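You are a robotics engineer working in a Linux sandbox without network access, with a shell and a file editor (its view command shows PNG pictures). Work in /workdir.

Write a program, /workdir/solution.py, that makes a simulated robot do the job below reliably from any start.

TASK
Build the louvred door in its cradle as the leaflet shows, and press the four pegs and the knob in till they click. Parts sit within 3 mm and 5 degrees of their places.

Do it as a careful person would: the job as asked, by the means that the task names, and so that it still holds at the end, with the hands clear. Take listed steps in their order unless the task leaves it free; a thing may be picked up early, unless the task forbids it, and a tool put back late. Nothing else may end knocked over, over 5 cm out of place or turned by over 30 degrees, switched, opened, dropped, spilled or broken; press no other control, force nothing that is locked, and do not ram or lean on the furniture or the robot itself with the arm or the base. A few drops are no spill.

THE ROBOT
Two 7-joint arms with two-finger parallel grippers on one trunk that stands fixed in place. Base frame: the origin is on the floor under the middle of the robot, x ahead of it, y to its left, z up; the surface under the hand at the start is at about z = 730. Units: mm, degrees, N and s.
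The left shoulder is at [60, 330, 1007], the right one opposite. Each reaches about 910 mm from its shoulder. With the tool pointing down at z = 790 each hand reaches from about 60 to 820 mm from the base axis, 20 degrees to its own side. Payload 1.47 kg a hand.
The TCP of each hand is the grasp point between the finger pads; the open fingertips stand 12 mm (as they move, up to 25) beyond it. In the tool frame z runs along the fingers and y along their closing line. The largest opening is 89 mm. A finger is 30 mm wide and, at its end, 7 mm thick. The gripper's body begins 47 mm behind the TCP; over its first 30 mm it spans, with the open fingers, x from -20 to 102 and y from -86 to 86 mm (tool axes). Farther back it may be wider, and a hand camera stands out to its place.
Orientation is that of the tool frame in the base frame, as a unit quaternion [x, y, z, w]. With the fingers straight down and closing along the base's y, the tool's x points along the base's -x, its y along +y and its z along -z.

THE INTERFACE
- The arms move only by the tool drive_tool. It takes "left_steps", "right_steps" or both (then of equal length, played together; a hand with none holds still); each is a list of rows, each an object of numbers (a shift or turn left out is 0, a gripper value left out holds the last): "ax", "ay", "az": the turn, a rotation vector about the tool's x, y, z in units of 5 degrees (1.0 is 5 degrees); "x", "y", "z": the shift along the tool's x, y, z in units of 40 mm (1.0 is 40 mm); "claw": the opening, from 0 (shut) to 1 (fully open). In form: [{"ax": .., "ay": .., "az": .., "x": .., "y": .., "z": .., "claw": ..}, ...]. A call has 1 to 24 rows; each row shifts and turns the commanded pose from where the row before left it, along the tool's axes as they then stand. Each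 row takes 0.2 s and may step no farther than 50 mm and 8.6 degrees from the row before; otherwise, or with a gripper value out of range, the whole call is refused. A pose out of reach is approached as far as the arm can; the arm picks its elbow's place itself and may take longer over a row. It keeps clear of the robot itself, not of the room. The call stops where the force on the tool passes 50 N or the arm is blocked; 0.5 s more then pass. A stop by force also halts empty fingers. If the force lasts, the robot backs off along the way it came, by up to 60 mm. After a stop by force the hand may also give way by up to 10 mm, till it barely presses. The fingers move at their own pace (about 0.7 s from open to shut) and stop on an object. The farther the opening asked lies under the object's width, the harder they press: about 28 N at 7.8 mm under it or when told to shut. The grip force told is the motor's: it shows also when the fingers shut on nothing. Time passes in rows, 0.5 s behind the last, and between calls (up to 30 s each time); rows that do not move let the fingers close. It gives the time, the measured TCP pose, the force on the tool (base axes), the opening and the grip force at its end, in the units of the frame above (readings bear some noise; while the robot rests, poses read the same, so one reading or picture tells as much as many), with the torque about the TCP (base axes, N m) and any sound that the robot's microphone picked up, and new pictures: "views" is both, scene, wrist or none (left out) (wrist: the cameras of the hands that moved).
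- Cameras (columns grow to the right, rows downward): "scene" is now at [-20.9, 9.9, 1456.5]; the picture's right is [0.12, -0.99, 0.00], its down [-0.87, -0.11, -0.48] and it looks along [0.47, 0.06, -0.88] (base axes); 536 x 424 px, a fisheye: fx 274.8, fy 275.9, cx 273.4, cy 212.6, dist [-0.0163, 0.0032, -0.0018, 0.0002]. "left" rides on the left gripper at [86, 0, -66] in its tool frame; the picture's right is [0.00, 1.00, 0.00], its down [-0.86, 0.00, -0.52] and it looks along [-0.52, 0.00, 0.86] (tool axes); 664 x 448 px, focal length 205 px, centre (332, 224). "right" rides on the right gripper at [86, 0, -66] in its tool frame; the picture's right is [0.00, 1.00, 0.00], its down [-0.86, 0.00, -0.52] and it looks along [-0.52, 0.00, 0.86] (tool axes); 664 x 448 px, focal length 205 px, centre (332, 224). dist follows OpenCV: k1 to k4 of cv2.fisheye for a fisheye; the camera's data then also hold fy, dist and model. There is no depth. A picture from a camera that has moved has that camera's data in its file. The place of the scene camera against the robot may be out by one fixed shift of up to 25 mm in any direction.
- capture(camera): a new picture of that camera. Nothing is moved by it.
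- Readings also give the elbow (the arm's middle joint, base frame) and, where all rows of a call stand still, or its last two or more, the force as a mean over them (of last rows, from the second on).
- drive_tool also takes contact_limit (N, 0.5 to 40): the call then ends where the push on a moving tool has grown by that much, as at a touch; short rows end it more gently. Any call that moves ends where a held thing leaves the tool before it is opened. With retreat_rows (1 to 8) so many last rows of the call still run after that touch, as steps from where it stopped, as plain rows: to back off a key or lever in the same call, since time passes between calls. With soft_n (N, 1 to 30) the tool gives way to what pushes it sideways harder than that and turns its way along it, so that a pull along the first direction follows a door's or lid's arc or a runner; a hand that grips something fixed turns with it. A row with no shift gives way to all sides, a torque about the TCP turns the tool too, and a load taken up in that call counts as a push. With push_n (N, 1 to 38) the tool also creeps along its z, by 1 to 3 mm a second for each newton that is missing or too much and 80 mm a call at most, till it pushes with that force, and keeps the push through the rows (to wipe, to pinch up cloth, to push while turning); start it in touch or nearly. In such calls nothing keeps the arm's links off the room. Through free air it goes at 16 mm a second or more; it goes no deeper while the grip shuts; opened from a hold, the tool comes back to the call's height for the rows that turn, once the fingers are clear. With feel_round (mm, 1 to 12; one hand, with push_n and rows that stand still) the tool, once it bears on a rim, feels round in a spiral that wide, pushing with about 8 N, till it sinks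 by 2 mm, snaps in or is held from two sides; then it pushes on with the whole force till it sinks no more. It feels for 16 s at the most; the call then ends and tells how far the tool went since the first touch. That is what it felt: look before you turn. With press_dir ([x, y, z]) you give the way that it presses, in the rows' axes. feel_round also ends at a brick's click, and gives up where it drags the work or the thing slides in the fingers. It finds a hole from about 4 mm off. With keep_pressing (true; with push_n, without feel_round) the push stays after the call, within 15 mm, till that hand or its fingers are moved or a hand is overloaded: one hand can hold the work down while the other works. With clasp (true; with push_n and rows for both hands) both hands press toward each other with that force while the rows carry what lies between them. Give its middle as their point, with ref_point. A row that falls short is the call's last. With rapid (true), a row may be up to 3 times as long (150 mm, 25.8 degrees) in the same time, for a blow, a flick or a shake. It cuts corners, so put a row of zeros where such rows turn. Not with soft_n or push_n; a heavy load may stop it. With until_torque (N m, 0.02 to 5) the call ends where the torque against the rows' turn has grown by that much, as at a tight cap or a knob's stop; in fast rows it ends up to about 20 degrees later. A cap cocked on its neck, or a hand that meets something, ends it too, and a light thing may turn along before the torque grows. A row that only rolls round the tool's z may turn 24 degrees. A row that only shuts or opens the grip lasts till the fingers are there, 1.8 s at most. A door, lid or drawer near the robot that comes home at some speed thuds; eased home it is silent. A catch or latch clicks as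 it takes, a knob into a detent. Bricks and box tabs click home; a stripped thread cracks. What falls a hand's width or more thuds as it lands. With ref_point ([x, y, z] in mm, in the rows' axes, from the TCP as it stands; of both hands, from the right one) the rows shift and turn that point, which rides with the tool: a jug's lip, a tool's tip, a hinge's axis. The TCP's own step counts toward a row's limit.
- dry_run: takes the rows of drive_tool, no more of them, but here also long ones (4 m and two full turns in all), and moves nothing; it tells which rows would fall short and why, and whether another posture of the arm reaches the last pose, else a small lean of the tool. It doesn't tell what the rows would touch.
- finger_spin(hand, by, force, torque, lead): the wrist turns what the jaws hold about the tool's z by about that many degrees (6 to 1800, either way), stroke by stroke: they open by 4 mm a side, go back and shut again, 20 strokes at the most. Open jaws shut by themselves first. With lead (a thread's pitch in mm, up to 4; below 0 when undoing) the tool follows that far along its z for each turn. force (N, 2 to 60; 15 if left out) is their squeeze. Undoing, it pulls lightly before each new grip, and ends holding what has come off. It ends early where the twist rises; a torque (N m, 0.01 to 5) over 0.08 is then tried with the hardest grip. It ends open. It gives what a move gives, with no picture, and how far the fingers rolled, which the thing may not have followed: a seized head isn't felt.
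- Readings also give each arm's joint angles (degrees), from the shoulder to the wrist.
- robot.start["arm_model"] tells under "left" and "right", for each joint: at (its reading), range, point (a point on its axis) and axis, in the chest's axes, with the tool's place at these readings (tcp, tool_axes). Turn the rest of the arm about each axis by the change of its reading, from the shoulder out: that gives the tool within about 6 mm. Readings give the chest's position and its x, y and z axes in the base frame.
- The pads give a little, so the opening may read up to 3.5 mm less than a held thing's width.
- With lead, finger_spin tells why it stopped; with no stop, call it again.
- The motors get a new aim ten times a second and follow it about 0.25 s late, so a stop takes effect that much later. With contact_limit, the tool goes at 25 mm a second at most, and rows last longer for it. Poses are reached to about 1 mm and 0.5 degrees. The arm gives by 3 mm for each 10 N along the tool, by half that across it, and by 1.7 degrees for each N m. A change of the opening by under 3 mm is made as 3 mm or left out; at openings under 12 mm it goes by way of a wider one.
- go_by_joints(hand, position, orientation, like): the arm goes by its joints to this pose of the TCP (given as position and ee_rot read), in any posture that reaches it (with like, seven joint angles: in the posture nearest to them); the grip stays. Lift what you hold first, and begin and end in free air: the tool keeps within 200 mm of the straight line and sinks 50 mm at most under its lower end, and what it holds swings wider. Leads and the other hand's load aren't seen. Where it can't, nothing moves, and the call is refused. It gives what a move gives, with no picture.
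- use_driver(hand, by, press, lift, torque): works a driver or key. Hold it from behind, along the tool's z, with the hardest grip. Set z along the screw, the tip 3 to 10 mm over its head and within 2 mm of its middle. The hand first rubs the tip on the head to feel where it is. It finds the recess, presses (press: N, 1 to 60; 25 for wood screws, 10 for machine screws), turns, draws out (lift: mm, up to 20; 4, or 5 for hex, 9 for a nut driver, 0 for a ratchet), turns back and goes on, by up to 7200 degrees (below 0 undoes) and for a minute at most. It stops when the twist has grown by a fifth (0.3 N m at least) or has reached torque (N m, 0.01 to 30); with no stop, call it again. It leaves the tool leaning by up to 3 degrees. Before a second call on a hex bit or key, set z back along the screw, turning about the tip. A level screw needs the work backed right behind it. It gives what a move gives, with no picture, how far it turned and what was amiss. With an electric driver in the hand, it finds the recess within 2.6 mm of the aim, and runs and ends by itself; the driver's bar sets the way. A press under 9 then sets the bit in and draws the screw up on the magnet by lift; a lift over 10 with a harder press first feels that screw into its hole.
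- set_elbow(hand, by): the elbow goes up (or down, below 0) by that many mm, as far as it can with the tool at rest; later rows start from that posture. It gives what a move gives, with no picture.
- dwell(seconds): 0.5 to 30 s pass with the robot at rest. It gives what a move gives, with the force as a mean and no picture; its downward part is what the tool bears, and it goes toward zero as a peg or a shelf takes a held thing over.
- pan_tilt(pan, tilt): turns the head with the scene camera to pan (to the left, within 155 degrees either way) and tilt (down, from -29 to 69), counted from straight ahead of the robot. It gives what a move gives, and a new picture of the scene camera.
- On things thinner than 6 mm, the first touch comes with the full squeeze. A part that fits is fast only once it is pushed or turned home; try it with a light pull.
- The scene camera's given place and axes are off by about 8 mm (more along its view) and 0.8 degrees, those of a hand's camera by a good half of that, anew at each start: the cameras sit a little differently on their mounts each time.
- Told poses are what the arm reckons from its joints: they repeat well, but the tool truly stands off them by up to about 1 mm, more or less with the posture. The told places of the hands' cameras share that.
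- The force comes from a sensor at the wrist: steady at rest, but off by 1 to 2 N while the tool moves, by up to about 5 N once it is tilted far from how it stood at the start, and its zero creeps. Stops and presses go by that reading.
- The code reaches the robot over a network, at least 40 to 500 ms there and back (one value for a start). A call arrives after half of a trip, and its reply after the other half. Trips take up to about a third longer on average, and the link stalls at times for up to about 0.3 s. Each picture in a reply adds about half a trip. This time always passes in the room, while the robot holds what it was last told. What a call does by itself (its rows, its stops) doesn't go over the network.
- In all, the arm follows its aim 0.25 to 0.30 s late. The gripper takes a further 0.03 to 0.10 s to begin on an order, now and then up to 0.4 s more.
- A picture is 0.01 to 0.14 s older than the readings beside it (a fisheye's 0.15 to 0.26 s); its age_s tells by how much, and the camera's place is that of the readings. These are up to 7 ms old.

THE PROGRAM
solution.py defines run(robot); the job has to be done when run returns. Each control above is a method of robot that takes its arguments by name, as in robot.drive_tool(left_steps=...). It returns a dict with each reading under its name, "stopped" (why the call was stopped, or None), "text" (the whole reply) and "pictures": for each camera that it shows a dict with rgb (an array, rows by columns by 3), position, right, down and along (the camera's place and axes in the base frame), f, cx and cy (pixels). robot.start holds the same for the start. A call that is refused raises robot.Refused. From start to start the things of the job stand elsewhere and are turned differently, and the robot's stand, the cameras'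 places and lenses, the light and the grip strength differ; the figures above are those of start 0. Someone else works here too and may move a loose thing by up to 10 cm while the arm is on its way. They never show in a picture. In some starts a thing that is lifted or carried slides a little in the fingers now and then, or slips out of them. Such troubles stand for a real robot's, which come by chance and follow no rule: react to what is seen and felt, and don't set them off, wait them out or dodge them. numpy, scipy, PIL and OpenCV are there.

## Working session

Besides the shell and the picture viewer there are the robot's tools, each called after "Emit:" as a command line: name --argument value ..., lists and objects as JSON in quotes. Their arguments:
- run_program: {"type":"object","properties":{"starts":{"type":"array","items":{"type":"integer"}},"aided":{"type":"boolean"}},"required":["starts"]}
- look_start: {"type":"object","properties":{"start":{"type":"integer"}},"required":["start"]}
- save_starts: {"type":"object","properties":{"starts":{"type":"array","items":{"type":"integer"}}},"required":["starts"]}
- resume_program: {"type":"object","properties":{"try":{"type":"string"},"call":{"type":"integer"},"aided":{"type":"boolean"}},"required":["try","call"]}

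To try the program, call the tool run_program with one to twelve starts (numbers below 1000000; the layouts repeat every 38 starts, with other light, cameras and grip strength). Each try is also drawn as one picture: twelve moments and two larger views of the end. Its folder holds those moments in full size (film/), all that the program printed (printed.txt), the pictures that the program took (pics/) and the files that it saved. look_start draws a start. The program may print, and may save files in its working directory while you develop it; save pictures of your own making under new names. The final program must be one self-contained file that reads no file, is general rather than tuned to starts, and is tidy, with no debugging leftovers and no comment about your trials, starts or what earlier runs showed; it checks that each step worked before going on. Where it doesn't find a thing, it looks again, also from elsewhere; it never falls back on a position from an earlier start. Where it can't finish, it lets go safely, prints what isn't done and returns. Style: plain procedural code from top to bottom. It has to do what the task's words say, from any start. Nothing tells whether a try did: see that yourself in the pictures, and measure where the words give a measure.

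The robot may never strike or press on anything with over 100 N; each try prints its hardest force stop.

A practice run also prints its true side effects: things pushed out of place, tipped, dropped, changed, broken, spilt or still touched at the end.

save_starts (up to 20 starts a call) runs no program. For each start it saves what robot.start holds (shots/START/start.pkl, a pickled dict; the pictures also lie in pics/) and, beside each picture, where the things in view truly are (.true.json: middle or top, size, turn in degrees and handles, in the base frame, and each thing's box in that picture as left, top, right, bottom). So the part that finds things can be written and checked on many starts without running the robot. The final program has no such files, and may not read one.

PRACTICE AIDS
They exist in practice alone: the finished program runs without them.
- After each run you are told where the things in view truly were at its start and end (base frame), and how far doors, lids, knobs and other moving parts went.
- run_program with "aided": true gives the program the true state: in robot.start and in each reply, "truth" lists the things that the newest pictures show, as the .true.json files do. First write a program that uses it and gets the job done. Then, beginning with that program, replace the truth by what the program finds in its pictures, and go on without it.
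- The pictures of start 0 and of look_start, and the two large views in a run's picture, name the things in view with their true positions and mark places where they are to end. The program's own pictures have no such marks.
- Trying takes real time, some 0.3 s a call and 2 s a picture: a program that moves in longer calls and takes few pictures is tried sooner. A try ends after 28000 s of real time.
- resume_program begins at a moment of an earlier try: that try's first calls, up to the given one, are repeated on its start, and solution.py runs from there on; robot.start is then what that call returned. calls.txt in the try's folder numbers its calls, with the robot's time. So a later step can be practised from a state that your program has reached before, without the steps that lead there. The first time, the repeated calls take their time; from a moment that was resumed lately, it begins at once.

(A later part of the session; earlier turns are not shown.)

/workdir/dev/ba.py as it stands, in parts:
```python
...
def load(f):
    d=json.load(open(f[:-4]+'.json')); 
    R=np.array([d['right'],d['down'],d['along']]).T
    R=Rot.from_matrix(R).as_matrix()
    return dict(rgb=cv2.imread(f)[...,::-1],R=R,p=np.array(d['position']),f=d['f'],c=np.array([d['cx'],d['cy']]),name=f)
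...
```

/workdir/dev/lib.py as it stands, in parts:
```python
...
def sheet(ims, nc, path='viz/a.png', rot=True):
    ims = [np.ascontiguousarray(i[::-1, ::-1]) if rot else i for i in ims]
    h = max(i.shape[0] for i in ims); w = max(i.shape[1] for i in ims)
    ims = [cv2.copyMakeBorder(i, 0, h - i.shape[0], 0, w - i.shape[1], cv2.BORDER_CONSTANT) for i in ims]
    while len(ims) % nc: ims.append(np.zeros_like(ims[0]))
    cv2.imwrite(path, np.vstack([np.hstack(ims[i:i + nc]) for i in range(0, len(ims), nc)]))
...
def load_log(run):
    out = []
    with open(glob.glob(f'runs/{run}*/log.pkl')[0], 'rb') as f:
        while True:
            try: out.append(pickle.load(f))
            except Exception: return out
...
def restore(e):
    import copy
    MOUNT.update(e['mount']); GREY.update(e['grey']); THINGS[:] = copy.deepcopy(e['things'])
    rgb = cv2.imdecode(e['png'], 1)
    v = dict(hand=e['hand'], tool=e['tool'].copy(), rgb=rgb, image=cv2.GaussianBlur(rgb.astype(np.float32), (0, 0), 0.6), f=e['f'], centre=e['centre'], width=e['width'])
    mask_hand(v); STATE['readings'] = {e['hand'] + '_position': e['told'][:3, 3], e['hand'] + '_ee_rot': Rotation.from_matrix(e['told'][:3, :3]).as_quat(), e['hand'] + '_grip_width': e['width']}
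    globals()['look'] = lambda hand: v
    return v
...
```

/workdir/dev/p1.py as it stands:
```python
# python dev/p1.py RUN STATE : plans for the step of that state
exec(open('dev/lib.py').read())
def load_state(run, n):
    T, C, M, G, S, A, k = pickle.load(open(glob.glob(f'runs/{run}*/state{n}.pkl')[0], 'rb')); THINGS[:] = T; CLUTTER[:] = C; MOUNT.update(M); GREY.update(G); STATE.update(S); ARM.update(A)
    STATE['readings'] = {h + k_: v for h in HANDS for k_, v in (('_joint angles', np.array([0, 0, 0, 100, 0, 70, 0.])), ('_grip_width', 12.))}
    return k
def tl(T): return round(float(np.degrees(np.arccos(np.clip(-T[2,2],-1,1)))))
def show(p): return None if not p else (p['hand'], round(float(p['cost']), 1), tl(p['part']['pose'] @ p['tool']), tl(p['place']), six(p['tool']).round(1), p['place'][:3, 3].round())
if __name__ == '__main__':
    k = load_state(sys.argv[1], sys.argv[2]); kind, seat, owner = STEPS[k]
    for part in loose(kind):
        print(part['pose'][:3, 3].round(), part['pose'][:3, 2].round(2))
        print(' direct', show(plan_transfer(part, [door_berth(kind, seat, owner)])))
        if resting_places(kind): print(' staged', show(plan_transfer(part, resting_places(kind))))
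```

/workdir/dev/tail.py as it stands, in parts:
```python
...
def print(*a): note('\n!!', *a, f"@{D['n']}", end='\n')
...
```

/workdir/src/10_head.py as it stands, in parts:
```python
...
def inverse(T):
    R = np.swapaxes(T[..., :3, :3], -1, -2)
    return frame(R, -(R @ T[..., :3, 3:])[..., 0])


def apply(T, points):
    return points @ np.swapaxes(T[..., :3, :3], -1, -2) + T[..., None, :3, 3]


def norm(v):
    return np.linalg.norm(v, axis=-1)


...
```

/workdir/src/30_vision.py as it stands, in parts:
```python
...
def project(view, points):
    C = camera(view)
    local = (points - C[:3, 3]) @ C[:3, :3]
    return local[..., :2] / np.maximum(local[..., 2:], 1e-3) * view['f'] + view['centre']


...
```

```bash
cd /workdir && sed -n 16,18p runs/039_start12/out.txt | cut -c1-1500; sed -n 395,465p runs/039_start12/cmd.txt | cut -c1-110; tail -n 30 runs/039_start12/calls.txt | head -5; cat dev/t1.py; cat dev/lib.py | head -60
```

```text
close  [57, 60, 79, 67] | R c9 w12 t29>60 d0.5 m53@418 g12.4 h(-1.3 0.1 4.7)@432 ~(-0.1 0.1 3.3) t(0.0 0.2 3.4) ~(-0.3 -0.1 3.2) t(-0.2 -0.2 3.2) ~(-2.9 0.3 10.3) t(-2.6 0.7 10.1) ~(1.8 0.3 10.9) ~(1.4 0.4 11.6) T(2.9 0.8 16.3) <heard: thud> short3@452 | press R t10 w46.0/28 short8@463 
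!! peg: the hand was held up @463
survey t=1066 cpu=18 cradle(495.1 259.8) 
395 823 dr r (536.7 -263.6 1014.1) w0.0 f(0.3 0.2 0.3)  
396 825 go r (505.7 -188.9 1062.8) w0.0 f(0.2 0.0 0.0)  
397 827 go r (390.5 -61.6 1013.5) w0.0 f(0.3 -0.4 -0.3)  
398 829 dr r (391.1 -62.0 1013.7) w0.0 f(0.2 -0.4 0.0)  
399 831 go r (467.1 -106.4 1057.2) w0.0 f(-0.2 -0.1 -0.3)  
400 833 go r (496.8 -126.8 1014.1) w0.0 f(-0.1 0.2 0.2)  
401 834 dr r (496.6 -126.7 1014.3) w0.0 f(-0.2 0.1 0.1)  
402 852 dr r (496.6 -126.7 1014.3) w0.0 f(-0.1 0.2 0.2)  
403 854 go r (216.3 7.2 850.2) w0.0 f(0.0 -0.2 0.2)  
404 855 dr r (217.0 7.2 850.4) w0.0 f(0.1 0.0 0.0)  
405 859 go r (213.1 -15.2 849.6) w0.0 f(0.1 0.3 0.5)  
406 860 dr r (213.1 -15.2 849.7) w0.0 f(0.0 0.3 0.6)  
407 862 go r (250.8 -112.1 849.8) w0.0 f(0.3 0.7 0.4)  
408 864 dr r (250.7 -111.6 849.8) w0.0 f(0.2 0.8 0.3)  
409 867 go r (444.3 -100.8 850.3) w0.0 f(0.2 0.4 0.9)  
410 869 dr r (445.4 -100.4 850.0) w0.0 f(0.0 0.3 0.6)  
411 872 go r (405.6 -2.7 850.1) w0.0 f(0.1 0.2 0.3)  
412 873 dr r (405.7 -3.0 850.1) w0.0 f(0.0 0.1 0.4)  
413 875 go r (410.1 32.0 896.7) w0.0 f(0.0 0.0 0.4)  
414 877 go r (407.9 113.6 850.0) w0.0 f(0.1 -0.1 0.3)  
415 879 dr r (406.2 114.3 850.4) w0.0 f(-0.2 0.0 0.0)  
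416 896 go r (299.5 36.6 846.0) w0.0 f(0.2 0.4 0.8)  
417 898 dr r (299.0 36.7 845.5) w28.0 f(-0.3 0.2 0.8)  
418 899 dr r (299.0 36.7 845.5) w28.0 f(-0.3 0.4 0.8)  
419 901 dr r (314.3 25.5 812.5) w28.0 f(-0.4 0.4 1.1)  
420 903 dr r (316.5 20.2 803.3) w28.0 f(-0.3 0.3 1.0) 6 
421 905 dr r (321.0 17.1 792.8) w28.0 f(-0.1 0.6 0.9) 4 
422 906 dr r (320.9 17.2 792.9) w12.4 f(-0.2 0.5 0.8)  
423 908 dr r (320.1 16.8 804.8) w12.4 f(-0.3 0.1 0.9)  
424 910 dr r (320.7 17.7 818.7) w12.4 f(-0.4 0.3 1.0)  
425 912 dr r (320.7 17.0 841.0) w12.4 f(-0.3 0.2 0.9)  
426 913 dr r (320.8 16.9 840.8) w12.4 f(-0.2 0.4 1.1)  
427 920 go r (353.3 110.2 947.8) w12.4 f(-1.6 -0.2 0.1)  
428 921 dr r (353.2 110.3 947.8) w12.4 f(-1.7 -0.1 -0.1)  
429 924 dr r (397.5 109.6 948.6) w12.4 f(-1.7 -0.2 0.3) 6 
430 926 dr r (397.3 109.8 948.7) w12.4 f(-1.7 -0.4 0.0)  
431 928 dr r (397.6 110.6 947.5) w12.4 f(-1.7 -0.5 0.3) 6 
432 929 dr r (397.7 110.5 947.7) w12.4 f(-1.7 -0.5 0.3)  
433 932 dr r (418.8 110.3 945.8) w12.4 f(-1.9 -0.1 0.4) 5 
434 934 dr r (428.6 110.4 945.7) w12.4 f(-2.6 0.0 0.3) 4.5 stopped in row 8 (right hand): the force on the to
435 936 dr r (428.7 110.5 945.8) w12.4 f(-2.7 -0.1 0.3) 5.3999999999999995 stopped in row 4 (right hand): the 
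436 938 dr r (418.4 110.4 945.6) w12.4 f(-2.1 0.3 0.2)  
437 939 dr r (418.5 110.9 946.7) w12.4 f(-1.6 -0.3 0.1) 5 
438 940 dr r (420.8 110.0 945.8) w12.4 f(-2.0 -0.1 0.0) 5 
439 943 dr r (428.5 110.2 945.6) w12.4 f(-2.3 -0.1 0.3) 4.5 stopped in row 7 (right hand): the force on the to
440 944 dr r (428.5 110.2 945.7) w12.4 f(-2.9 -0.4 0.5) 5.3999999999999995 stopped in row 4 (right hand): the 
441 946 dr r (419.3 109.7 945.7) w12.4 f(-2.2 0.2 0.3)  
442 947 dr r (417.8 110.6 944.7) w12.4 f(-1.9 -0.4 0.3) 5 
443 949 dr r (421.3 110.1 943.9) w12.4 f(-2.0 0.3 0.7) 5 
444 952 dr r (435.6 110.1 943.0) w12.4 f(-2.0 0.3 -0.5) 4.5 stopped in row 10 (right hand): the force on the t
445 953 dr r (435.4 110.5 943.3) w12.4 f(-3.9 -0.6 -0.6) 7.6499999999999995 stopped in row 3 (right hand): the
446 955 dr r (419.0 109.6 943.5) w12.4 f(-1.3 0.1 -1.6)  
447 956 dr r (418.4 110.6 947.7) w12.4 f(-1.6 -0.4 -1.1) 5 
448 960 dr r (436.2 110.7 948.0) w12.4 f(-2.9 -0.5 -0.4) 4.5 stopped in row 12 (right hand): the force on the 
449 962 dr r (436.9 110.7 947.7) w12.4 f(-8.0 -1.4 -0.6) 7.6499999999999995 
450 964 dr r (441.6 111.1 948.9) w12.4 f(-9.2 -2.0 1.5) 7.6499999999999995 
451 966 dr r (442.2 111.8 948.3) w18.0 f(-1.7 0.0 0.4)  
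452 968 dr r (390.5 110.1 973.4) w18.0 f(-1.7 -0.5 0.3)  
453 970 dr r (390.9 110.2 973.3) w88.8 f(-1.8 -0.4 0.2)  
454 973 go r (403.2 72.4 1003.9) w88.8 f(-0.3 0.4 0.3)  
455 974 go r (489.7 105.0 1016.4) w88.8 f(-0.5 0.4 0.1)  
456 976 dr r (489.9 104.6 1016.3) w88.8 f(0.0 0.2 -0.1)  
457 977 dr r (491.6 110.2 982.4) w88.8 f(0.2 -0.4 0.1)  
458 980 dr r (491.2 115.3 956.4) w88.8 f(0.1 0.0 0.2) 4.5 
459 981 dr r (496.1 113.9 955.9) w88.8 f(0.1 -0.1 0.1)  
460 987 dr r (501.1 112.5 960.8) w46.0 f(6.1 -1.5 3.0)  
461 989 dr r (502.6 112.4 960.6) w55.6 f(-0.1 0.0 -0.2)  
462 991 dr r (502.6 112.4 960.6) w88.8 f(0.0 -0.1 0.0)  
463 993 dr r (495.5 103.5 1016.5) w88.8 f(0.2 -0.4 -0.5)  
464 994 dr r (495.6 103.5 1016.0) w88.8 f(0.3 -0.3 -0.5)  
465 997 dr r (495.9 96.8 1055.3) w88.8 f(0.4 -0.1 -0.2) 8 
1044 2400.0 s drive_tool
1045 2401.4 s drive_tool
1046 2402.9 s drive_tool
1047 2404.8 s drive_tool
1048 2406.0 s drive_tool
# python dev/t1.py RUN a b : held part against the truth
exec(open('dev/lib.py').read())
L=load_log(sys.argv[1]); a,b=map(int,sys.argv[2:4])
for e,nx in zip(L,L[1:]):
    if not a<=e['n']<=b or not e['truth']: continue
    v=restore(e); kind=e['tag'].split(' ',1)[-1]
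    p=(held() or sorted(all_of(kind),key=lambda t:norm(t['pose'][:3,3]-apply(v['tool'],60*Z[None])[0])) or [None])[0]
    if not p: continue
    c=[t for t in e['truth'] if kind in t['name']]
    if not c: print(e['n'],e['tag'],'none'); continue
    t=min(c,key=lambda t:norm(p['pose'][:3,3]-t['centre']))
    d=(np.array(t['centre'])-p['pose'][:3,3])
    print(e['n'],e['tag'],'truth-est',d.round(1),'in part',(d@p['pose'][:3,:3]).round(1),'tilt',t['tilt'],'est tilt',np.degrees(np.arccos(abs(p['pose'][2,2]))).round(1), t['centre'])
# loads the source parts into this namespace, for offline work
import glob, pickle, time, sys, os
for _f in sorted(glob.glob('/workdir/src/*.py')): exec(compile(open(_f).read(), _f, 'exec'))
np.set_printoptions(precision=2, suppress=True, linewidth=200)
def six(T): return np.r_[T[:3, 3], Rotation.from_matrix(T[:3, :3]).as_rotvec(degrees=True)]
def old_views(path):
    for h in HANDS: MOUNT[h] = CAMERA.copy()
    L = pickle.load(open(path, 'rb'))
    return [make_view(h, p, r) for h, r, p in L], L
def draw(view, things=None, sc=2, col=(0, 255, 0), mask=True, gain=1):
    things = THINGS if things is None else things
    rgb = (255 * (view['rgb'] / 255) ** (1 / gain)).astype(np.uint8)
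    im = cv2.resize(rgb[..., ::-1], None, fx=sc, fy=sc, interpolation=cv2.INTER_CUBIC)
    if mask:
        m = cv2.resize(view['free'].astype(np.uint8), None, fx=sc, fy=sc, interpolation=cv2.INTER_NEAREST)
        im[cv2.morphologyEx(m, cv2.MORPH_GRADIENT, np.ones((2, 2), np.uint8)) > 0] = (255, 0, 255)
    if things:
        for t, c in zip(things, visible(view, things)):
            for q in project(view, apply(t['pose'], SHAPES[t['kind']]['points'][c])):
                x, y = np.round((q + 0.5) * sc - 0.5).astype(int); im[y:y + 1 + (sc > 2), x:x + 1 + (sc > 2)] = col
    return im
def sheet(ims, nc, path='viz/a.png', rot=True):
    ims = [np.ascontiguousarray(i[::-1, ::-1]) if rot else i for i in ims]
    h = max(i.shape[0] for i in ims); w = max(i.shape[1] for i in ims)
    ims = [cv2.copyMakeBorder(i, 0, h - i.shape[0], 0, w - i.shape[1], cv2.BORDER_CONSTANT) for i in ims]
    while len(ims) % nc: ims.append(np.zeros_like(ims[0]))
    cv2.imwrite(path, np.vstack([np.hstack(ims[i:i + nc]) for i in range(0, len(ims), nc)]))
STARTS = (0, 1, 6, 7, 15, 17, 18, 19, 23, 30, 33, 35)
def survey_views(s):
    views, L = old_views(f'runs/009_start{s}/log.pkl'); st = pickle.load(open(f'shots/{s}/start.pkl', 'rb'))
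    return views, [make_view(h, st['pictures'][h], st) for h in HANDS], L
def mounts(): return [np.r_[MOUNT[h][:3,3]-CAMERA[:3,3],six(inverse(CAMERA)@MOUNT[h])[3:]] for h in HANDS]
def edge_index(model):
    e = model['edges']; out = []; P = model['points']
    step = 1.5 if (model['round'] or model is SHAPES['finger']) else None
    for st in (3.0, 2.5, 1.5, 2.0):
        ln = norm(e[:, 1] - e[:, 0]); c = np.maximum(np.where(ln < 5, 1, 3), ln // st).astype(int)
        if c.sum() == len(P): return np.repeat(np.arange(len(e)), c)
def edge_obs(views, thing, acc, key=None, reach=2.5):
    model = SHAPES[thing['kind']]; idx = edge_index(model)
    for v in views:
        c = visible(v, [thing])[0]
        if len(c) < 3: continue
        points, across, offset, weight = match_edges(v, thing, c, reach); C = camera(v)
        local = (points - C[:3, 3]) @ C[:3, :3]
        pull = np.c_[across, -np.sum(across * local[:, :2], 1) / local[:, 2]] * v['f'] / local[:, 2:] @ C[:3, :3].T @ thing['pose'][:3, :3]
        acc.setdefault(key or thing['kind'], []).append(np.c_[idx[c], pull, offset, weight])
def edge_report(acc, key, kind=None, minlen=5, minn=30):
    A = np.concatenate(acc[key]); model = SHAPES[kind or key]
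    for k, e in enumerate(model['edges']):
        a = A[A[:, 0] == k]
        if len(a) < minn or norm(e[1] - e[0]) < minlen: continue
        x = np.zeros(3)
        for sc in (2, 1, .5, .4, .4):
            w = a[:, 5] / (1 + ((a[:, 4] - a[:, 1:4] @ x) / sc) ** 2)
            H = a[:, 1:4].T @ (w[:, None] * a[:, 1:4]); x = np.linalg.solve(H + 0.004 * np.trace(H) * np.eye(3) + 1e-9 * np.eye(3), a[:, 1:4].T @ (w * a[:, 4]))
        r = a[:, 4] - a[:, 1:4] @ x; ev = np.linalg.eigvalsh(H)
        print(key, ' '.join(f'{a_:g}' if abs(a_ - b_) < .01 else f'{a_:.0f}..{b_:.0f}' for a_, b_ in zip(e[0].round(1), e[1].round(1))), 'off', x.round(1), f'n={len(a)} sup={np.mean(np.sqrt(a[:,5])*(abs(r)<.8)):.2f} c={ev[1]/max(ev[2],1e-9):.2f}')
def truth_things(T):
    out = {}
```

```bash
cd /workdir && python dev/t1.py 039_start12 930 990; cat dev/v6.py; cat dev/v5.py
```

```text
934 pick peg truth-est [-3.2  0.4  1. ] in part [-1.  -3.2 -0.4] tilt 90 est tilt 89.7 [352.0, -53.0, 766.0]
942 grip peg truth-est [ 0.8 -1.8  0.7] in part [-0.7  0.8  1.8] tilt 91 est tilt 90.0 [353.0, -54.0, 815.0]
945 grip peg truth-est [-1.2  0.8  0.7] in part [ 0.1 -1.1  1.2] tilt 91 est tilt 89.9 [383.0, 110.0, 803.0]
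947 grip peg truth-est [-0.5  0.7  0.9] in part [-0.1 -1.2  0.5] tilt 91 est tilt 89.8 [429.0, 110.0, 802.0]
949 grip peg truth-est [-2.  -1.   1.6] in part [-1.8 -0.4  2. ] tilt 86 est tilt 90.0 [427.0, 108.0, 804.0]
974 grip peg truth-est [-2.7 -1.3  2. ] in part [-2.7 -0.5  2.3] tilt 93 est tilt 84.8 [383.0, 109.0, 803.0]
976 grip peg truth-est [-1.5  0.6  0.8] in part [-0.1 -1.   1.5] tilt 93 est tilt 89.9 [428.0, 109.0, 802.0]
978 grip peg truth-est [-0.4  0.4  1.1] in part [-0.6 -1.1  0.4] tilt 92 est tilt 89.5 [429.0, 109.0, 803.0]
# python dev/v6.py RUN n1 n2 ... : whole pictures with the model (add 'p' for plain)
exec(open('dev/lib.py').read())
ims=[]
for a in sys.argv[1:]:
    if 'start' in a: L=load_log(a); continue
    e=entry(L,int(a.rstrip('p'))); v=restore(e); print(e['n'],e['tag'],e['hand']); ims.append(draw(v,[] if 'p' in a else None,sc=1,mask=False,gain=1.2))
sheet(ims,min(len(ims),2))
# python dev/v5.py RUN half n1 n2 ... : crops round the part being worked on, plain and with the model
exec(open('dev/lib.py').read())
L=load_log(sys.argv[1]); half=int(sys.argv[2]); top=[]; bottom=[]; ns=sys.argv[3:]
sc=max(1,min(5,1700//(2*half*len(ns))))
for n in ns:
    e=entry(L,int(n)); v=restore(e); nxt=L[min(L.index(e)+1,len(L)-1)] if False else None
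    kind=e['tag'].split(' ',1)[-1]
    p=(held() or sorted(all_of(kind),key=lambda t:norm(t['pose'][:3,3]-apply(v['tool'],60*Z[None])[0])) or [None])[0]
    c=p['pose'][:3,3] if p else apply(v['tool'],60*Z[None])[0]
    print(e['n'],e['tag'],e['hand'],c.round())
    top.append(zoom(v,c,half,sc,[])); bottom.append(zoom(v,c,half,sc,None))
sheet(top+bottom,len(ns))
```

```bash
cd /workdir && python dev/v5.py 039_start12 70 947 949 974 978
```

```text
947 grip peg left [429. 109. 801.]
949 grip peg left [429. 109. 802.]
974 grip peg left [386. 110. 801.]
978 grip peg left [429. 109. 802.]
```

View /workdir/viz/a.png

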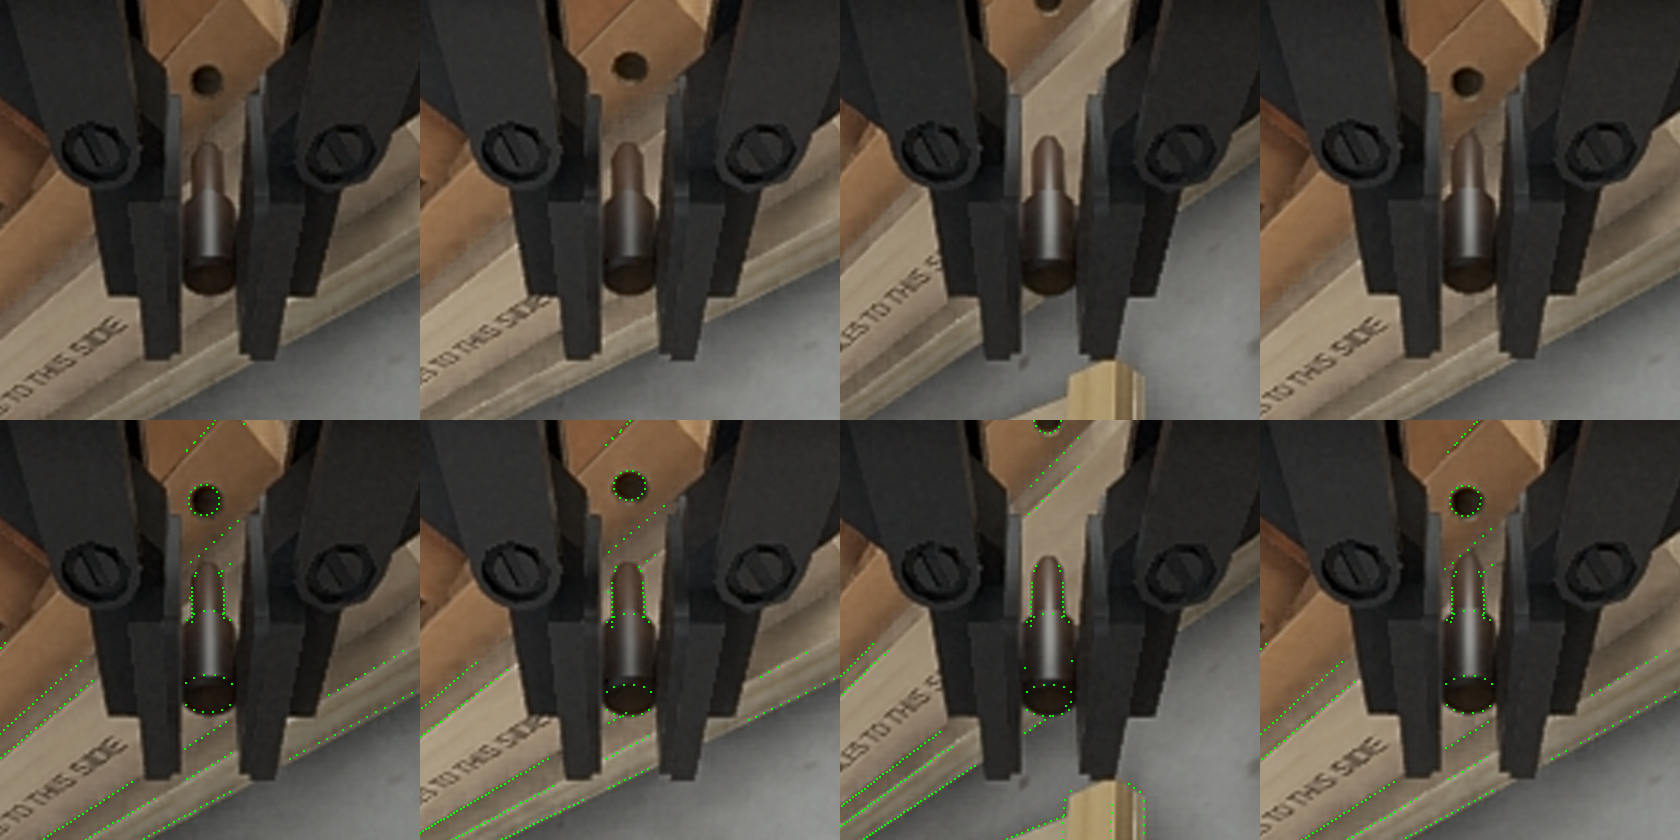

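```bash
cd /workdir && for s in 15 27 31; do grep -A3 "^17 knob" runs/039_start$s/out.txt | cut -c1-900; echo; done; grep -h "press" runs/03[5-9]*/out.txt | grep -o "press [^|]*" | grep -v snap | cut -c1-100
```

```text
17 knob@810 | R c10 w24 t41>45 d1.1 m72@815 short10@817 
!! knob: the hand was held up @817
survey t=1418 cpu=13 cradle(546.1 160.0) 
17 knob@854 | R c10 w24 t27>60 d0.3 m85@857 g24.0 ~(0.7 1.1 4.0) t(0.9 0.9 4.0) ~(-0.1 0.7 4.2) t(0.2 0.6 4.3) ~(-1.6 0.3 4.2) t(-1.7 0.3 4.2) ~(2.1 -0.5 4.8) t(2.1 -0.4 4.8) ~(0.5 1.0 4.2) t(0.5 0.8 4.2) ~(-0.2 1.1 3.8) t(-0.1 1.5 3.8) ~(0.3 -0.7 4.1) t(0.3 -0.7 4.1) ~(-2.7 0.6 4.1) t(-2.5 0.5 4.1) ~(3.6 0.3 4.0) t(3.8 0.2 4.0) ~(0.7 -0.1 3.9) t(0.8 -0.1 3.9) ~(2.5 1.0 3.2) t(1.5 2.1 3.2) ~(-1.3 -0.6 3.4) t(-1.0 -0.8 3.4) ~(-2.2 1.1 3.4) t(-2.3 1.8 3.4) T(1.3 -1.1 10.1) | press <heard: snap> L t0 w50.9/28 t=1604
end t=1606 real=3865 cpu=241 looks=183

17 knob@782 | R c10 w24 t42>47 d1.6 m68@787 short3@788 short11@789 
!! knob: the hand was held up @789
survey t=1313 cpu=8 cradle(594.5 210.2) 
17 knob@827 | R c9 w24 t27>60 d0.2 m86@830 g24.0 ~(0.1 -0.2 3.4) t(0.7 0.2 3.9) ~(0.4 0.6 3.6) t(0.5 0.5 3.8) ~(-1.8 0.4 3.1) t(-1.8 0.2 3.1) ~(1.4 -0.2 4.7) T(2.1 0.1 9.1) | press <heard: snap> L t1 w50.8/27 t=1400
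end t=1402 real=3353 cpu=239 looks=176

17 knob@798 | R c10 w24 t46>47 d1.0 m48@803 short9@805 
!! knob: the hand was held up @805
short3@807 survey t=1556 cpu=10 cradle(595.9 210.2) 
17 knob@843 | R c10 w24 t28>60 d0.8 m56@846 g24.1 ~(0.5 0.5 5.0) t(0.6 0.6 5.2) ~(0.7 0.6 5.8) T(0.4 -0.1 9.6) | press <heard: snap> L t0 w50.8/28 t=1640
end t=1642 real=3761 cpu=303 looks=192

press 
press the peg @554
press R t10 w46.0/28 short8@463 
press R t11 w46.0/28 short8@511 
press R t10 w46.0/28 short7@560 
press R t10 w46.0/28 short7@607 
press L t50 w64.0/28 t=2292
```

```bash
cd /workdir && grep -B1 -A3 "slipped" runs/039_start23/out.txt | cut -c1-400; cat dev/q14.py; python dev/q14.py 039_start23 431t 2>&1 | tail -20
```

```text
8 slat@262 | R c6 w6 t0>0 d1.3 m86@266 g6.0 <heard: thud, thud> [stop@274 stopped (right hand): the held thing left the tool; the comm] 
!! slat: the slat slipped out @274
survey t=629 cpu=31 cradle(495.0 159.5) peg:3
8 slat@314 | R c6 w6 t0>0 d4.5 m74@317 g6.0 T(0.4 0.3 10.7) p-1.9 m79@341 t=707
9 slat@341 | R c5 w6 t0>0 d2.5 m81@345 g6.0 T(-0.0 0.6 10.3) p-0.4 m81@364 t=751
exec(open("dev/q6.py").read().split("\nif __name__")[0])
k = load_state(sys.argv[1], sys.argv[2]); kind = STEPS[k][0]; berths = [door_berth(*STEPS[k])]; parts = loose(kind)
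for t in parts: print(t['pose'][:3, 3].round(), t['pose'][:3, :3].T.round(2).tolist(), 'gap', clearance(solids_of([t]), solids_of(without(t))).min().round(1))
plan = plan_part(parts, berths); print(show(plan), plan and 'staged' in plan)
room = plan_room(parts, berths, np.inf); print(room and (room[0]['kind'], room[1].round(), room[2]))
[421. 186. 733.] [[-0.01, -0.0, -1.0], [-0.98, 0.18, 0.0], [0.18, 0.98, -0.0]] gap 1.5
None None
None
```

```bash
cd /workdir && sed -n 812,819p runs/039_start15/cmd.txt | cut -c1-140; sed -n 785,791p runs/039_start27/cmd.txt | cut -c1-140; sed -n 801,807p runs/039_start31/cmd.txt | cut -c1-140; python dev/t1.py 039_start15 850 960 | head; python dev/v6.py 039_start15 815 869
```

```text
810 1345 dr l (545.1 363.3 847.3) w88.8 f(0.2 0.2 -0.8)  
811 1351 go l (414.7 363.6 927.5) w88.8 f(0.3 0.6 -0.7)  
812 1355 go l (300.7 479.7 1130.6) w88.8 f(0.1 0.2 -0.9)  
813 1357 go r (394.6 -271.2 838.8) w88.8 f(0.9 -0.3 -0.1)  
814 1358 dr r (394.7 -271.6 839.0) w40.1 f(0.5 -0.4 0.0)  
815 1359 dr r (394.7 -271.6 839.0) w40.1 f(0.4 -0.4 -0.1)  
816 1360 dr r (382.5 -251.1 811.8) w40.1 f(0.4 -0.4 3.5)  
817 1362 dr r (382.9 -249.9 810.3) w40.1 f(0.4 -0.3 0.1) 6 stopped in row 3 (right hand): the force on the to
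783 1250 go l (464.1 413.4 927.8) w88.8 f(-0.5 -0.4 0.9)  
784 1255 go l (299.8 480.0 1130.0) w88.8 f(0.2 0.4 0.7)  
785 1257 go r (437.3 -230.2 839.0) w48.0 f(0.9 1.7 1.1)  
786 1258 dr r (437.2 -231.4 838.9) w40.0 f(0.8 1.7 1.0)  
787 1259 dr r (437.2 -231.3 838.9) w40.0 f(0.8 1.9 1.0)  
788 1260 dr r (429.9 -207.4 813.5) w40.0 f(-0.3 1.7 7.0)  
789 1261 dr r (430.2 -205.1 812.8) w40.0 f(1.0 1.8 1.2) 6 stopped in row 3 (right hand): the force on the to
800 1486 go l (299.9 479.6 1130.1) w88.7 f(0.2 -1.0 -0.3)  
801 1489 go r (471.4 -231.3 835.7) w88.7 f(-0.1 -0.3 0.3)  
802 1490 dr r (471.2 -231.3 835.5) w40.3 f(0.3 -0.3 0.5)  
803 1491 dr r (471.2 -231.3 835.5) w40.3 f(0.3 -0.3 0.4)  
804 1492 dr r (459.5 -207.9 810.8) w40.3 f(-0.2 0.6 4.7)  
805 1494 dr r (459.3 -205.5 809.9) w40.3 f(-0.3 1.1 5.3) 6 stopped in row 3 (right hand): the force on the to
806 1495 dr r (459.1 -205.8 810.0) w46.4 f(0.3 -0.5 0.4)  
857 pick knob truth-est [174.8 392.3 186.1] in part [ 183.6 -376.8  208.2] tilt 90 est tilt 3.6 [546.0, 161.0, 951.0]
865 grip knob truth-est [174.7 392.  138.4] in part [ 185.2 -378.2  161.3] tilt 90 est tilt 3.7 [546.0, 161.0, 951.0]
868 grip knob truth-est [103.    0.7  -4.1] in part [   4.2   -1.3 -103. ] tilt 90 est tilt 89.9 [546.0, 161.0, 951.0]
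870 grip knob truth-est [58.7  1.3 -3.8] in part [  3.7  -1.3 -58.7] tilt 90 est tilt 89.9 [546.0, 161.0, 951.0]
872 grip knob truth-est [57.7  0.1 -5. ] in part [  4.5  -0.1 -57.8] tilt 90 est tilt 89.5 [546.0, 161.0, 951.0]
894 grip knob truth-est [103.    0.7  -4. ] in part [   4.5   -2.  -102.9] tilt 90 est tilt 89.7 [547.0, 161.0, 951.0]
896 grip knob truth-est [59.   0.8 -4.4] in part [  4.3  -0.5 -59.1] tilt 90 est tilt 89.9 [547.0, 161.0, 951.0]
898 grip knob truth-est [59.  -0.1 -4.2] in part [  3.8  -0.2 -59.1] tilt 90 est tilt 89.7 [547.0, 161.0, 951.0]
927 grip knob truth-est [103.3   1.4  -4.2] in part [   4.5   -2.1 -103.3] tilt 90 est tilt 89.8 [547.0, 161.0, 951.0]
929 grip knob truth-est [58.8  1.1 -3.5] in part [  3.5  -1.4 -58.8] tilt 90 est tilt 89.9 [547.0, 161.0, 951.0]
815 pick knob right
868 grip knob right
```

View /workdir/viz/a.png

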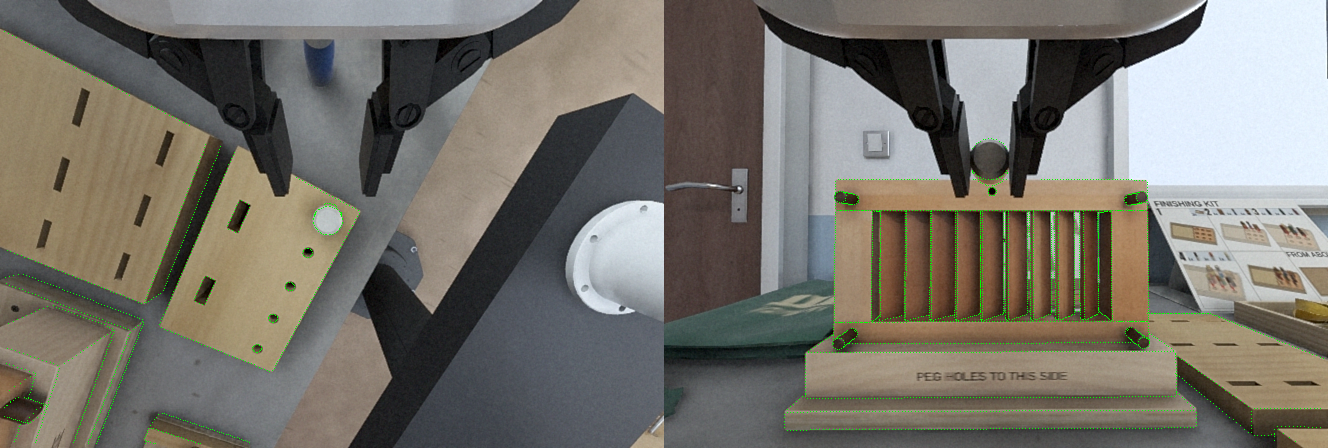

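```bash
cd /workdir && cat src/40_find.py | sed -n '/def measure_grey/,$p' | sed -n '/def map_clutter/,$p'; grep -n "^def " src/40_find.py; cat dev/q6.py | head -30
```

```text
def map_clutter(views):
    """Notes as columns what stands on the bench and is no part of the job."""
    for view in views:
        mask_known(view)
    lines, scores = space_lines(views, 6)
    points = along_lines(lines[scores > 1.5], 12).reshape(-1, 3)
    columns = along_lines(np.stack([points, points * (1, 1, 0) + TABLE * Z], 1), 8)
    seen_through = sum(bare_bench(view)[pixel_index(view, project(view, columns))] for view in views).sum(1)
    to_known = clearance(solids(shift(columns), np.zeros((1, 2, 3))), solids_of(THINGS))[..., 0]
    on_bench = (points[:, 0] > the('rail block')['pose'][0, 3] - 80) & (points[:, 2] > TABLE + 14)
    kept = np.flatnonzero(on_bench & (seen_through < len(views) / 6) & (to_known[:, 0] > 9) & (to_known.min(1) > 4))
    company = [len(set(kept[near] // 12)) for near in cKDTree(points[kept]).query_ball_point(points[kept], 15)]
    points = points[kept[(np.array(company) > 2) | (points[kept, 2] < TABLE + 100) & (to_known[kept].min(1) > 19)]]
    tops = {}
    for cell, height in zip(map(tuple, np.round(points[:, :2] / 10) * 10), points[:, 2]):
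        tops[cell] = max(tops.get(cell, 0), height)
    CLUTTER[:] = [((x - 4, y - 4, TABLE), (x + 4, y + 4, z)) for (x, y), z in tops.items()]


def clear_clutter(parts):
    """Drops the low columns of clutter that have turned out to be these parts."""
    near = clearance(clutter_solids(), solids_of(parts))
    CLUTTER[:] = [box for box, gap in zip(CLUTTER, near) if gap > 8 or box[1][2] > TABLE + 35]
5:def edge_map(view):
21:def evidence(view, points, tangents, masked=True):
29:def pose_scores(views, kind, poses, count, masked=True):
44:def fingers_in(view):
49:def calibrate_on_fingers(views):
61:def mask_known(view):
71:def flat_lines(view, shortest):
80:def along_lines(lines, count):
84:def space_lines(views, shortest):
114:def line_frames(starts, ends, hints):
120:def poses_on_lines(kind, lines):
135:def upright(poses, height=None):
140:def lowest(kind, poses):
145:def apart(kind, poses, other):
153:def overlap(kind, poses):
159:def tints(pixels):
163:def measure_grey(views):
174:def colour_map(view, kind):
182:def colour_sum(views, kind, points):
186:def spine(kind, count=9):
193:def colour_share(views, thing):
204:def poses_on_colour(views, kind):
227:def distinct(kind, poses, count):
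235:def best_poses(views, kind, poses, keep):
259:def merit(views, thing):
265:def turn_right_way(views, peg):
277:def settle(peg):
287:def search_near(views, part):
305:def rests(thing):
311:def search(views, kind, count, least=0.5):
341:def take_stock(views, kinds):
352:def bare_bench(view):
359:def map_clutter(views):
378:def clear_clutter(parts):
# peg worlds with the door built
exec(open('dev/p1.py').read().split("if __name__")[0])
OLD = {0: '033_start0', 6: '033_start6', 7: None, 8: '033_start8', 9: '033_start9', 10: '033_start10', 1: '030_start1'}
def peg_world(s):
    if s < 11:
        run = OLD[s]; ns = sorted((int(f.split('state')[1][:-4].rstrip('t')), f) for f in glob.glob(f'runs/{run}/state*.pkl'))
        n = [f.split('state')[1][:-4] for n, f in ns if pickle.load(open(f, 'rb'))[-1] == 14][0]; load_state(run, n)
    else:
        run = glob.glob(f'runs/03[456]_start{s}')[0][5:]; load_state(run, 0); far = [t['pose'] for t in loose('peg')]; load_state(run, 1)
        poses = pickle.load(open(f'dev/pegs{s}.pkl', 'rb')) + [t['pose'] for t in loose('peg')] + far
        poses = [p for i, p in enumerate(poses) if all(norm(p[:3, 3] - q[:3, 3]) > 20 for q in poses[:i]) and norm(p[:3, 3] - the('rail block')['pose'][:3, 3]) < 250]
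        odd = [t for t in loose('rail')]
        THINGS[:] = [t for t in THINGS if t['kind'] in FIXTURES + ('rack', 'knob')] + [dict(kind='peg', pose=p) for p in poses]
        THINGS.extend(dict(kind=k, seat=seat, pose=np.eye(4)) for k, seat, _ in STEPS[:13]); level_door()
        if len(odd) < 2: CLUTTER[:] = []
    clear_clutter(loose('peg'))
def in_block(p): return str(apply(inverse(the('rail block')['pose']), p[None, :3, 3])[0].round().astype(int).tolist()[:2]).replace(' ', '') + f"{heading(inverse(the('rail block')['pose']) @ p @ spin(-90 * Y)):.0f}"
def brief(p): return '-' if not p else f"{p['cost']:.0f}{p['hand'][0]}{'e' if p['width'] > 30 else ''}"
if __name__ == '__main__':
    for s in map(int, sys.argv[1:]):
        peg_world(s); out = []; t0 = time.time()
        for part in loose('peg'):
            if part['pose'][2, 2] > 0.5: continue
            a = plan_transfer(part, [door_berth(*STEPS[16])]); b = plan_transfer(part, resting_places('peg')) if not a or a['cost'] > 18 else 0
            if b != 0: out.append(f"{in_block(part['pose'])} {brief(a)}/{brief(b)}")
        if out: print(s, ' | '.join(out), flush=True)
```

```bash
cd /workdir && sed -n '/^def mask_known/,/^def line_frames/p;/^def bare_bench/,/^def map_clutter/p' src/40_find.py; cat > dev/c1.py <<'E'
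# clutter tops near the brush for each state
exec(open("dev/q6.py").read().split("\nif __name__")[0])
for run in sys.argv[1:]:
    for r in sorted(glob.glob(f'runs/{run}*')):
        out=[]; last=None
        for n,f in sorted((int(f.split('state')[1][:-4].rstrip('t')), f) for f in glob.glob(f'{r}/state*.pkl')):
            T,C,*_=pickle.load(open(f,'rb')); C=np.array(C).reshape(-1,2,3)
            if last is not None and len(C)==len(last) and np.allclose(C,last) or len(C)<2: continue
            last=C; b=[t for t in T if t['kind']=='rail block'][0]['pose']
            p=apply(inverse(b),np.c_[C.mean(1)[:,:2],C[:,1,2]]); k=norm(p[:,:2]-(30,-185))<70
            if k.any():
                j=p[k][:,2].argmax(); out.append(f"{n}:{k.sum()}h{p[k][j,2]:.0f}({p[k][j,0]:.0f},{p[k][j,1]:.0f})")
            else: out.append(f"{n}:-")
        print(r[5:],' '.join(out))
E
python dev/c1.py 039 038
```

```text
def mask_known(view):
    """Marks the pixels that lie on no edge of a known thing."""
    known = np.zeros(view['free'].shape, np.uint8)
    for thing, chosen in zip(THINGS, visible(view, THINGS) if THINGS else []):
        model = SHAPES[thing['kind']]
        points = model['points'][chosen] + np.array([-1, 0, 1])[:, None, None] * model['tangent'][chosen]
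        known[pixel_index(view, project(view, apply(thing['pose'], points)))] = 1
    view['unexplained'] = view['free'] & (cv2.dilate(known, np.ones((3, 3))) == 0)


def flat_lines(view, shortest):
    """The straight edges of a picture that no known thing accounts for."""
    if 'lines' not in view:
        found = cv2.createLineSegmentDetector(scale=1.0).detect(view['image'][..., 0].astype(np.uint8))[0]
        view['lines'] = np.zeros((0, 2, 2)) if found is None else found.reshape(-1, 2, 2).astype(float)
    lines = view['lines'][norm(view['lines'][:, 1] - view['lines'][:, 0]) > shortest]
    return lines[view['unexplained'][pixel_index(view, along_lines(lines, 8))].mean(1) > 0.45]


def along_lines(lines, count):
    return lines[:, :1] + ((np.arange(count) + 0.5) / count)[:, None] * (lines[:, 1:] - lines[:, :1])


def space_lines(views, shortest):
    """Straight edges in space from pairs of pictures, best first, and their scores in all the pictures."""
    flat = [flat_lines(view, shortest) for view in views]
    sights = [rays(view, lines) for view, lines in zip(views, flat)]
    planes = [unit(np.cross(s[:, 0], s[:, 1])) for s in sights]
    eyes = [camera(view)[:3, 3] for view in views]
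    found, sources = [np.zeros((0, 2, 3))], [np.zeros((0, 2), int)]
    for i, j in itertools.combinations(range(len(views)), 2):
        depth = (planes[j] @ (eyes[j] - eyes[i])) / (sights[i] @ planes[j].T + 1e-9)
        height = eyes[i][2] + depth * sights[i][..., 2:]
        likely = np.all((depth > 40) & (height > BENCH[0, 2]) & (height < BENCH[1, 2]), axis=1)
        a, b = np.nonzero(likely & (abs(planes[i] @ planes[j].T) < 0.98))
        lines = eyes[i] + depth[a, :, b][..., None] * sights[i][a]
        start, way = flat[j][b, :1], flat[j][b, 1:] - flat[j][b, :1]
        span = np.sort(np.sum((project(views[j], lines) - start) * way, -1) / np.sum(way * way, -1), axis=1)
        shared = np.minimum(span[:, 1], 1) - np.maximum(span[:, 0], 0)
        good = (shared > 0.5 * np.maximum(span[:, 1] - span[:, 0], 1)) & np.all((lines > BENCH[0]) & (lines < BENCH[1]), axis=(1, 2))
        found.append(lines[good])
        sources.append(np.c_[a[good] + 10000 * i, b[good] + 10000 * j])
    lines, sources = np.concatenate(found), np.concatenate(sources)
    points, tangents = along_lines(lines, 6), unit(lines[:, 1:] - lines[:, :1])
    scores = sum(np.maximum(evidence(view, points, tangents).mean(1), -0.1) for view in views)
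    used, kept = set(), []
    for k in np.argsort(-scores)[:np.sum(scores > 1.2)]:
        if not used.issuperset(sources[k]):
            kept.append(k)
        used.update(sources[k])
    return lines[kept], scores[kept]


def line_frames(starts, ends, hints):
def bare_bench(view):
    """Marks the pixels that show nothing but the bench, lit or in shadow."""
    redness, warmth, brightness = np.moveaxis(tints(cv2.blur(view['image'], (3, 3))) - GREY[view['hand']], -1, 0)
    grey = (abs(redness) < 0.1) & (abs(warmth) < 0.17) & (brightness > -0.9) & (brightness < 0.3) & view['free']
    return cv2.erode(grey.astype(np.uint8), np.ones((5, 5))) > 0


def map_clutter(views):
039_start12 35:23h108(25,-180) 463:23h110(25,-200) 501:30h110(15,-180) 550:27h112(15,-180) 597:28h109(25,-190) 644:22h113(45,-180) 753:19h109(25,-191) 829:27h110(25,-180)
039_start15 35:14h106(26,-204) 264:16h111(27,-195) 652:14h110(27,-195) 854:13h106(26,-185)
039_start17 35:33h84(35,-240) 182:26h89(25,-240) 726:33h84(35,-240)
039_start22 35:19h109(15,-180) 526:18h111(25,-191) 627:17h109(25,-170)
039_start23 35:20h111(25,-190) 314:15h114(25,-189) 431:17h110(25,-189) 470:13h109(35,-169) 508:18h112(15,-189) 546:20h109(35,-189) 584:22h114(25,-189)
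039_start26 35:24h111(45,-180) 408:23h122(35,-180) 445:26h110(25,-170) 483:24h114(25,-170) 521:23h110(25,-170) 559:19h109(25,-190)
039_start27 35:17h82(26,-240) 608:18h64(15,-161) 827:8h108(26,-170)
039_start30 
039_start31 35:21h99(45,-190) 137:25h110(35,-180) 606:23h107(15,-180) 682:19h99(25,-230) 843:20h118(17,-180)
039_start33 
039_start35 35:17h84(26,-240) 447:17h117(24,-191)
039_start7 35:- 526:- 688:- 863:-
038_start17 35:33h98(45,-250) 188:33h85(16,-240) 460:31h89(35,-240) 684:33h99(15,-200)
038_start18 35:13h110(25,-190) 452:18h109(25,-201) 592:14h96(15,-180)
038_start19 35:5h15(54,-230) 487:6h80(-35,-210)
038_start23 35:19h113(25,-200) 214:18h110(35,-170) 583:16h110(35,-170) 766:20h108(52,-189)
038_start28 35:13h124(25,-250) 440:16h107(25,-170) 477:18h110(25,-190) 660:11h111(16,-215)
038_start33 35:23h110(36,-190) 523:20h108(16,-180) 747:15h110(30,-210) 799:16h109(30,-210)
```

```bash
cd /workdir && cat > dev/c2.py <<'E'
# crops round the brush with clutter tops: RUN state [look numbers...]
exec(open('dev/lib.py').read())
ims=[]
for run,st in zip(sys.argv[1::2],sys.argv[2::2]):
    L=load_log(run); T,C,*_=pickle.load(open(f'runs/{run}/state{st}.pkl','rb')); C=np.array(C).reshape(-1,2,3)
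    b=[t for t in T if t['kind']=='rail block'][0]['pose']; c=apply(b,np.array([[30,-185,60.]]))[0]
    es=[e for e in L if e['n']<int(st) and e['tag']=='survey'][-6:]
    for e in es:
        v=restore(e); im=cv2.resize(v['rgb'][...,::-1],None,fx=2,fy=2,interpolation=cv2.INTER_CUBIC)
        for q in project(v,np.c_[C.mean(1)[:,:2],C[:,1,2]]): cv2.circle(im,tuple((2*q+.5).astype(int)),2,(0,0,255),-1)
        x,y=(2*project(v,c[None])[0]).astype(int); im=cv2.copyMakeBorder(im,400,400,400,400,cv2.BORDER_CONSTANT)
        ims.append(im[np.clip(y+400-130,0,1400):,np.clip(x+400-130,0,1800):][:260,:260])
sheet(ims,6)
E
python dev/c2.py 039_start27 608 039_start17 35 038_start19 35 039_start7 35
```

```text
(no output)
```

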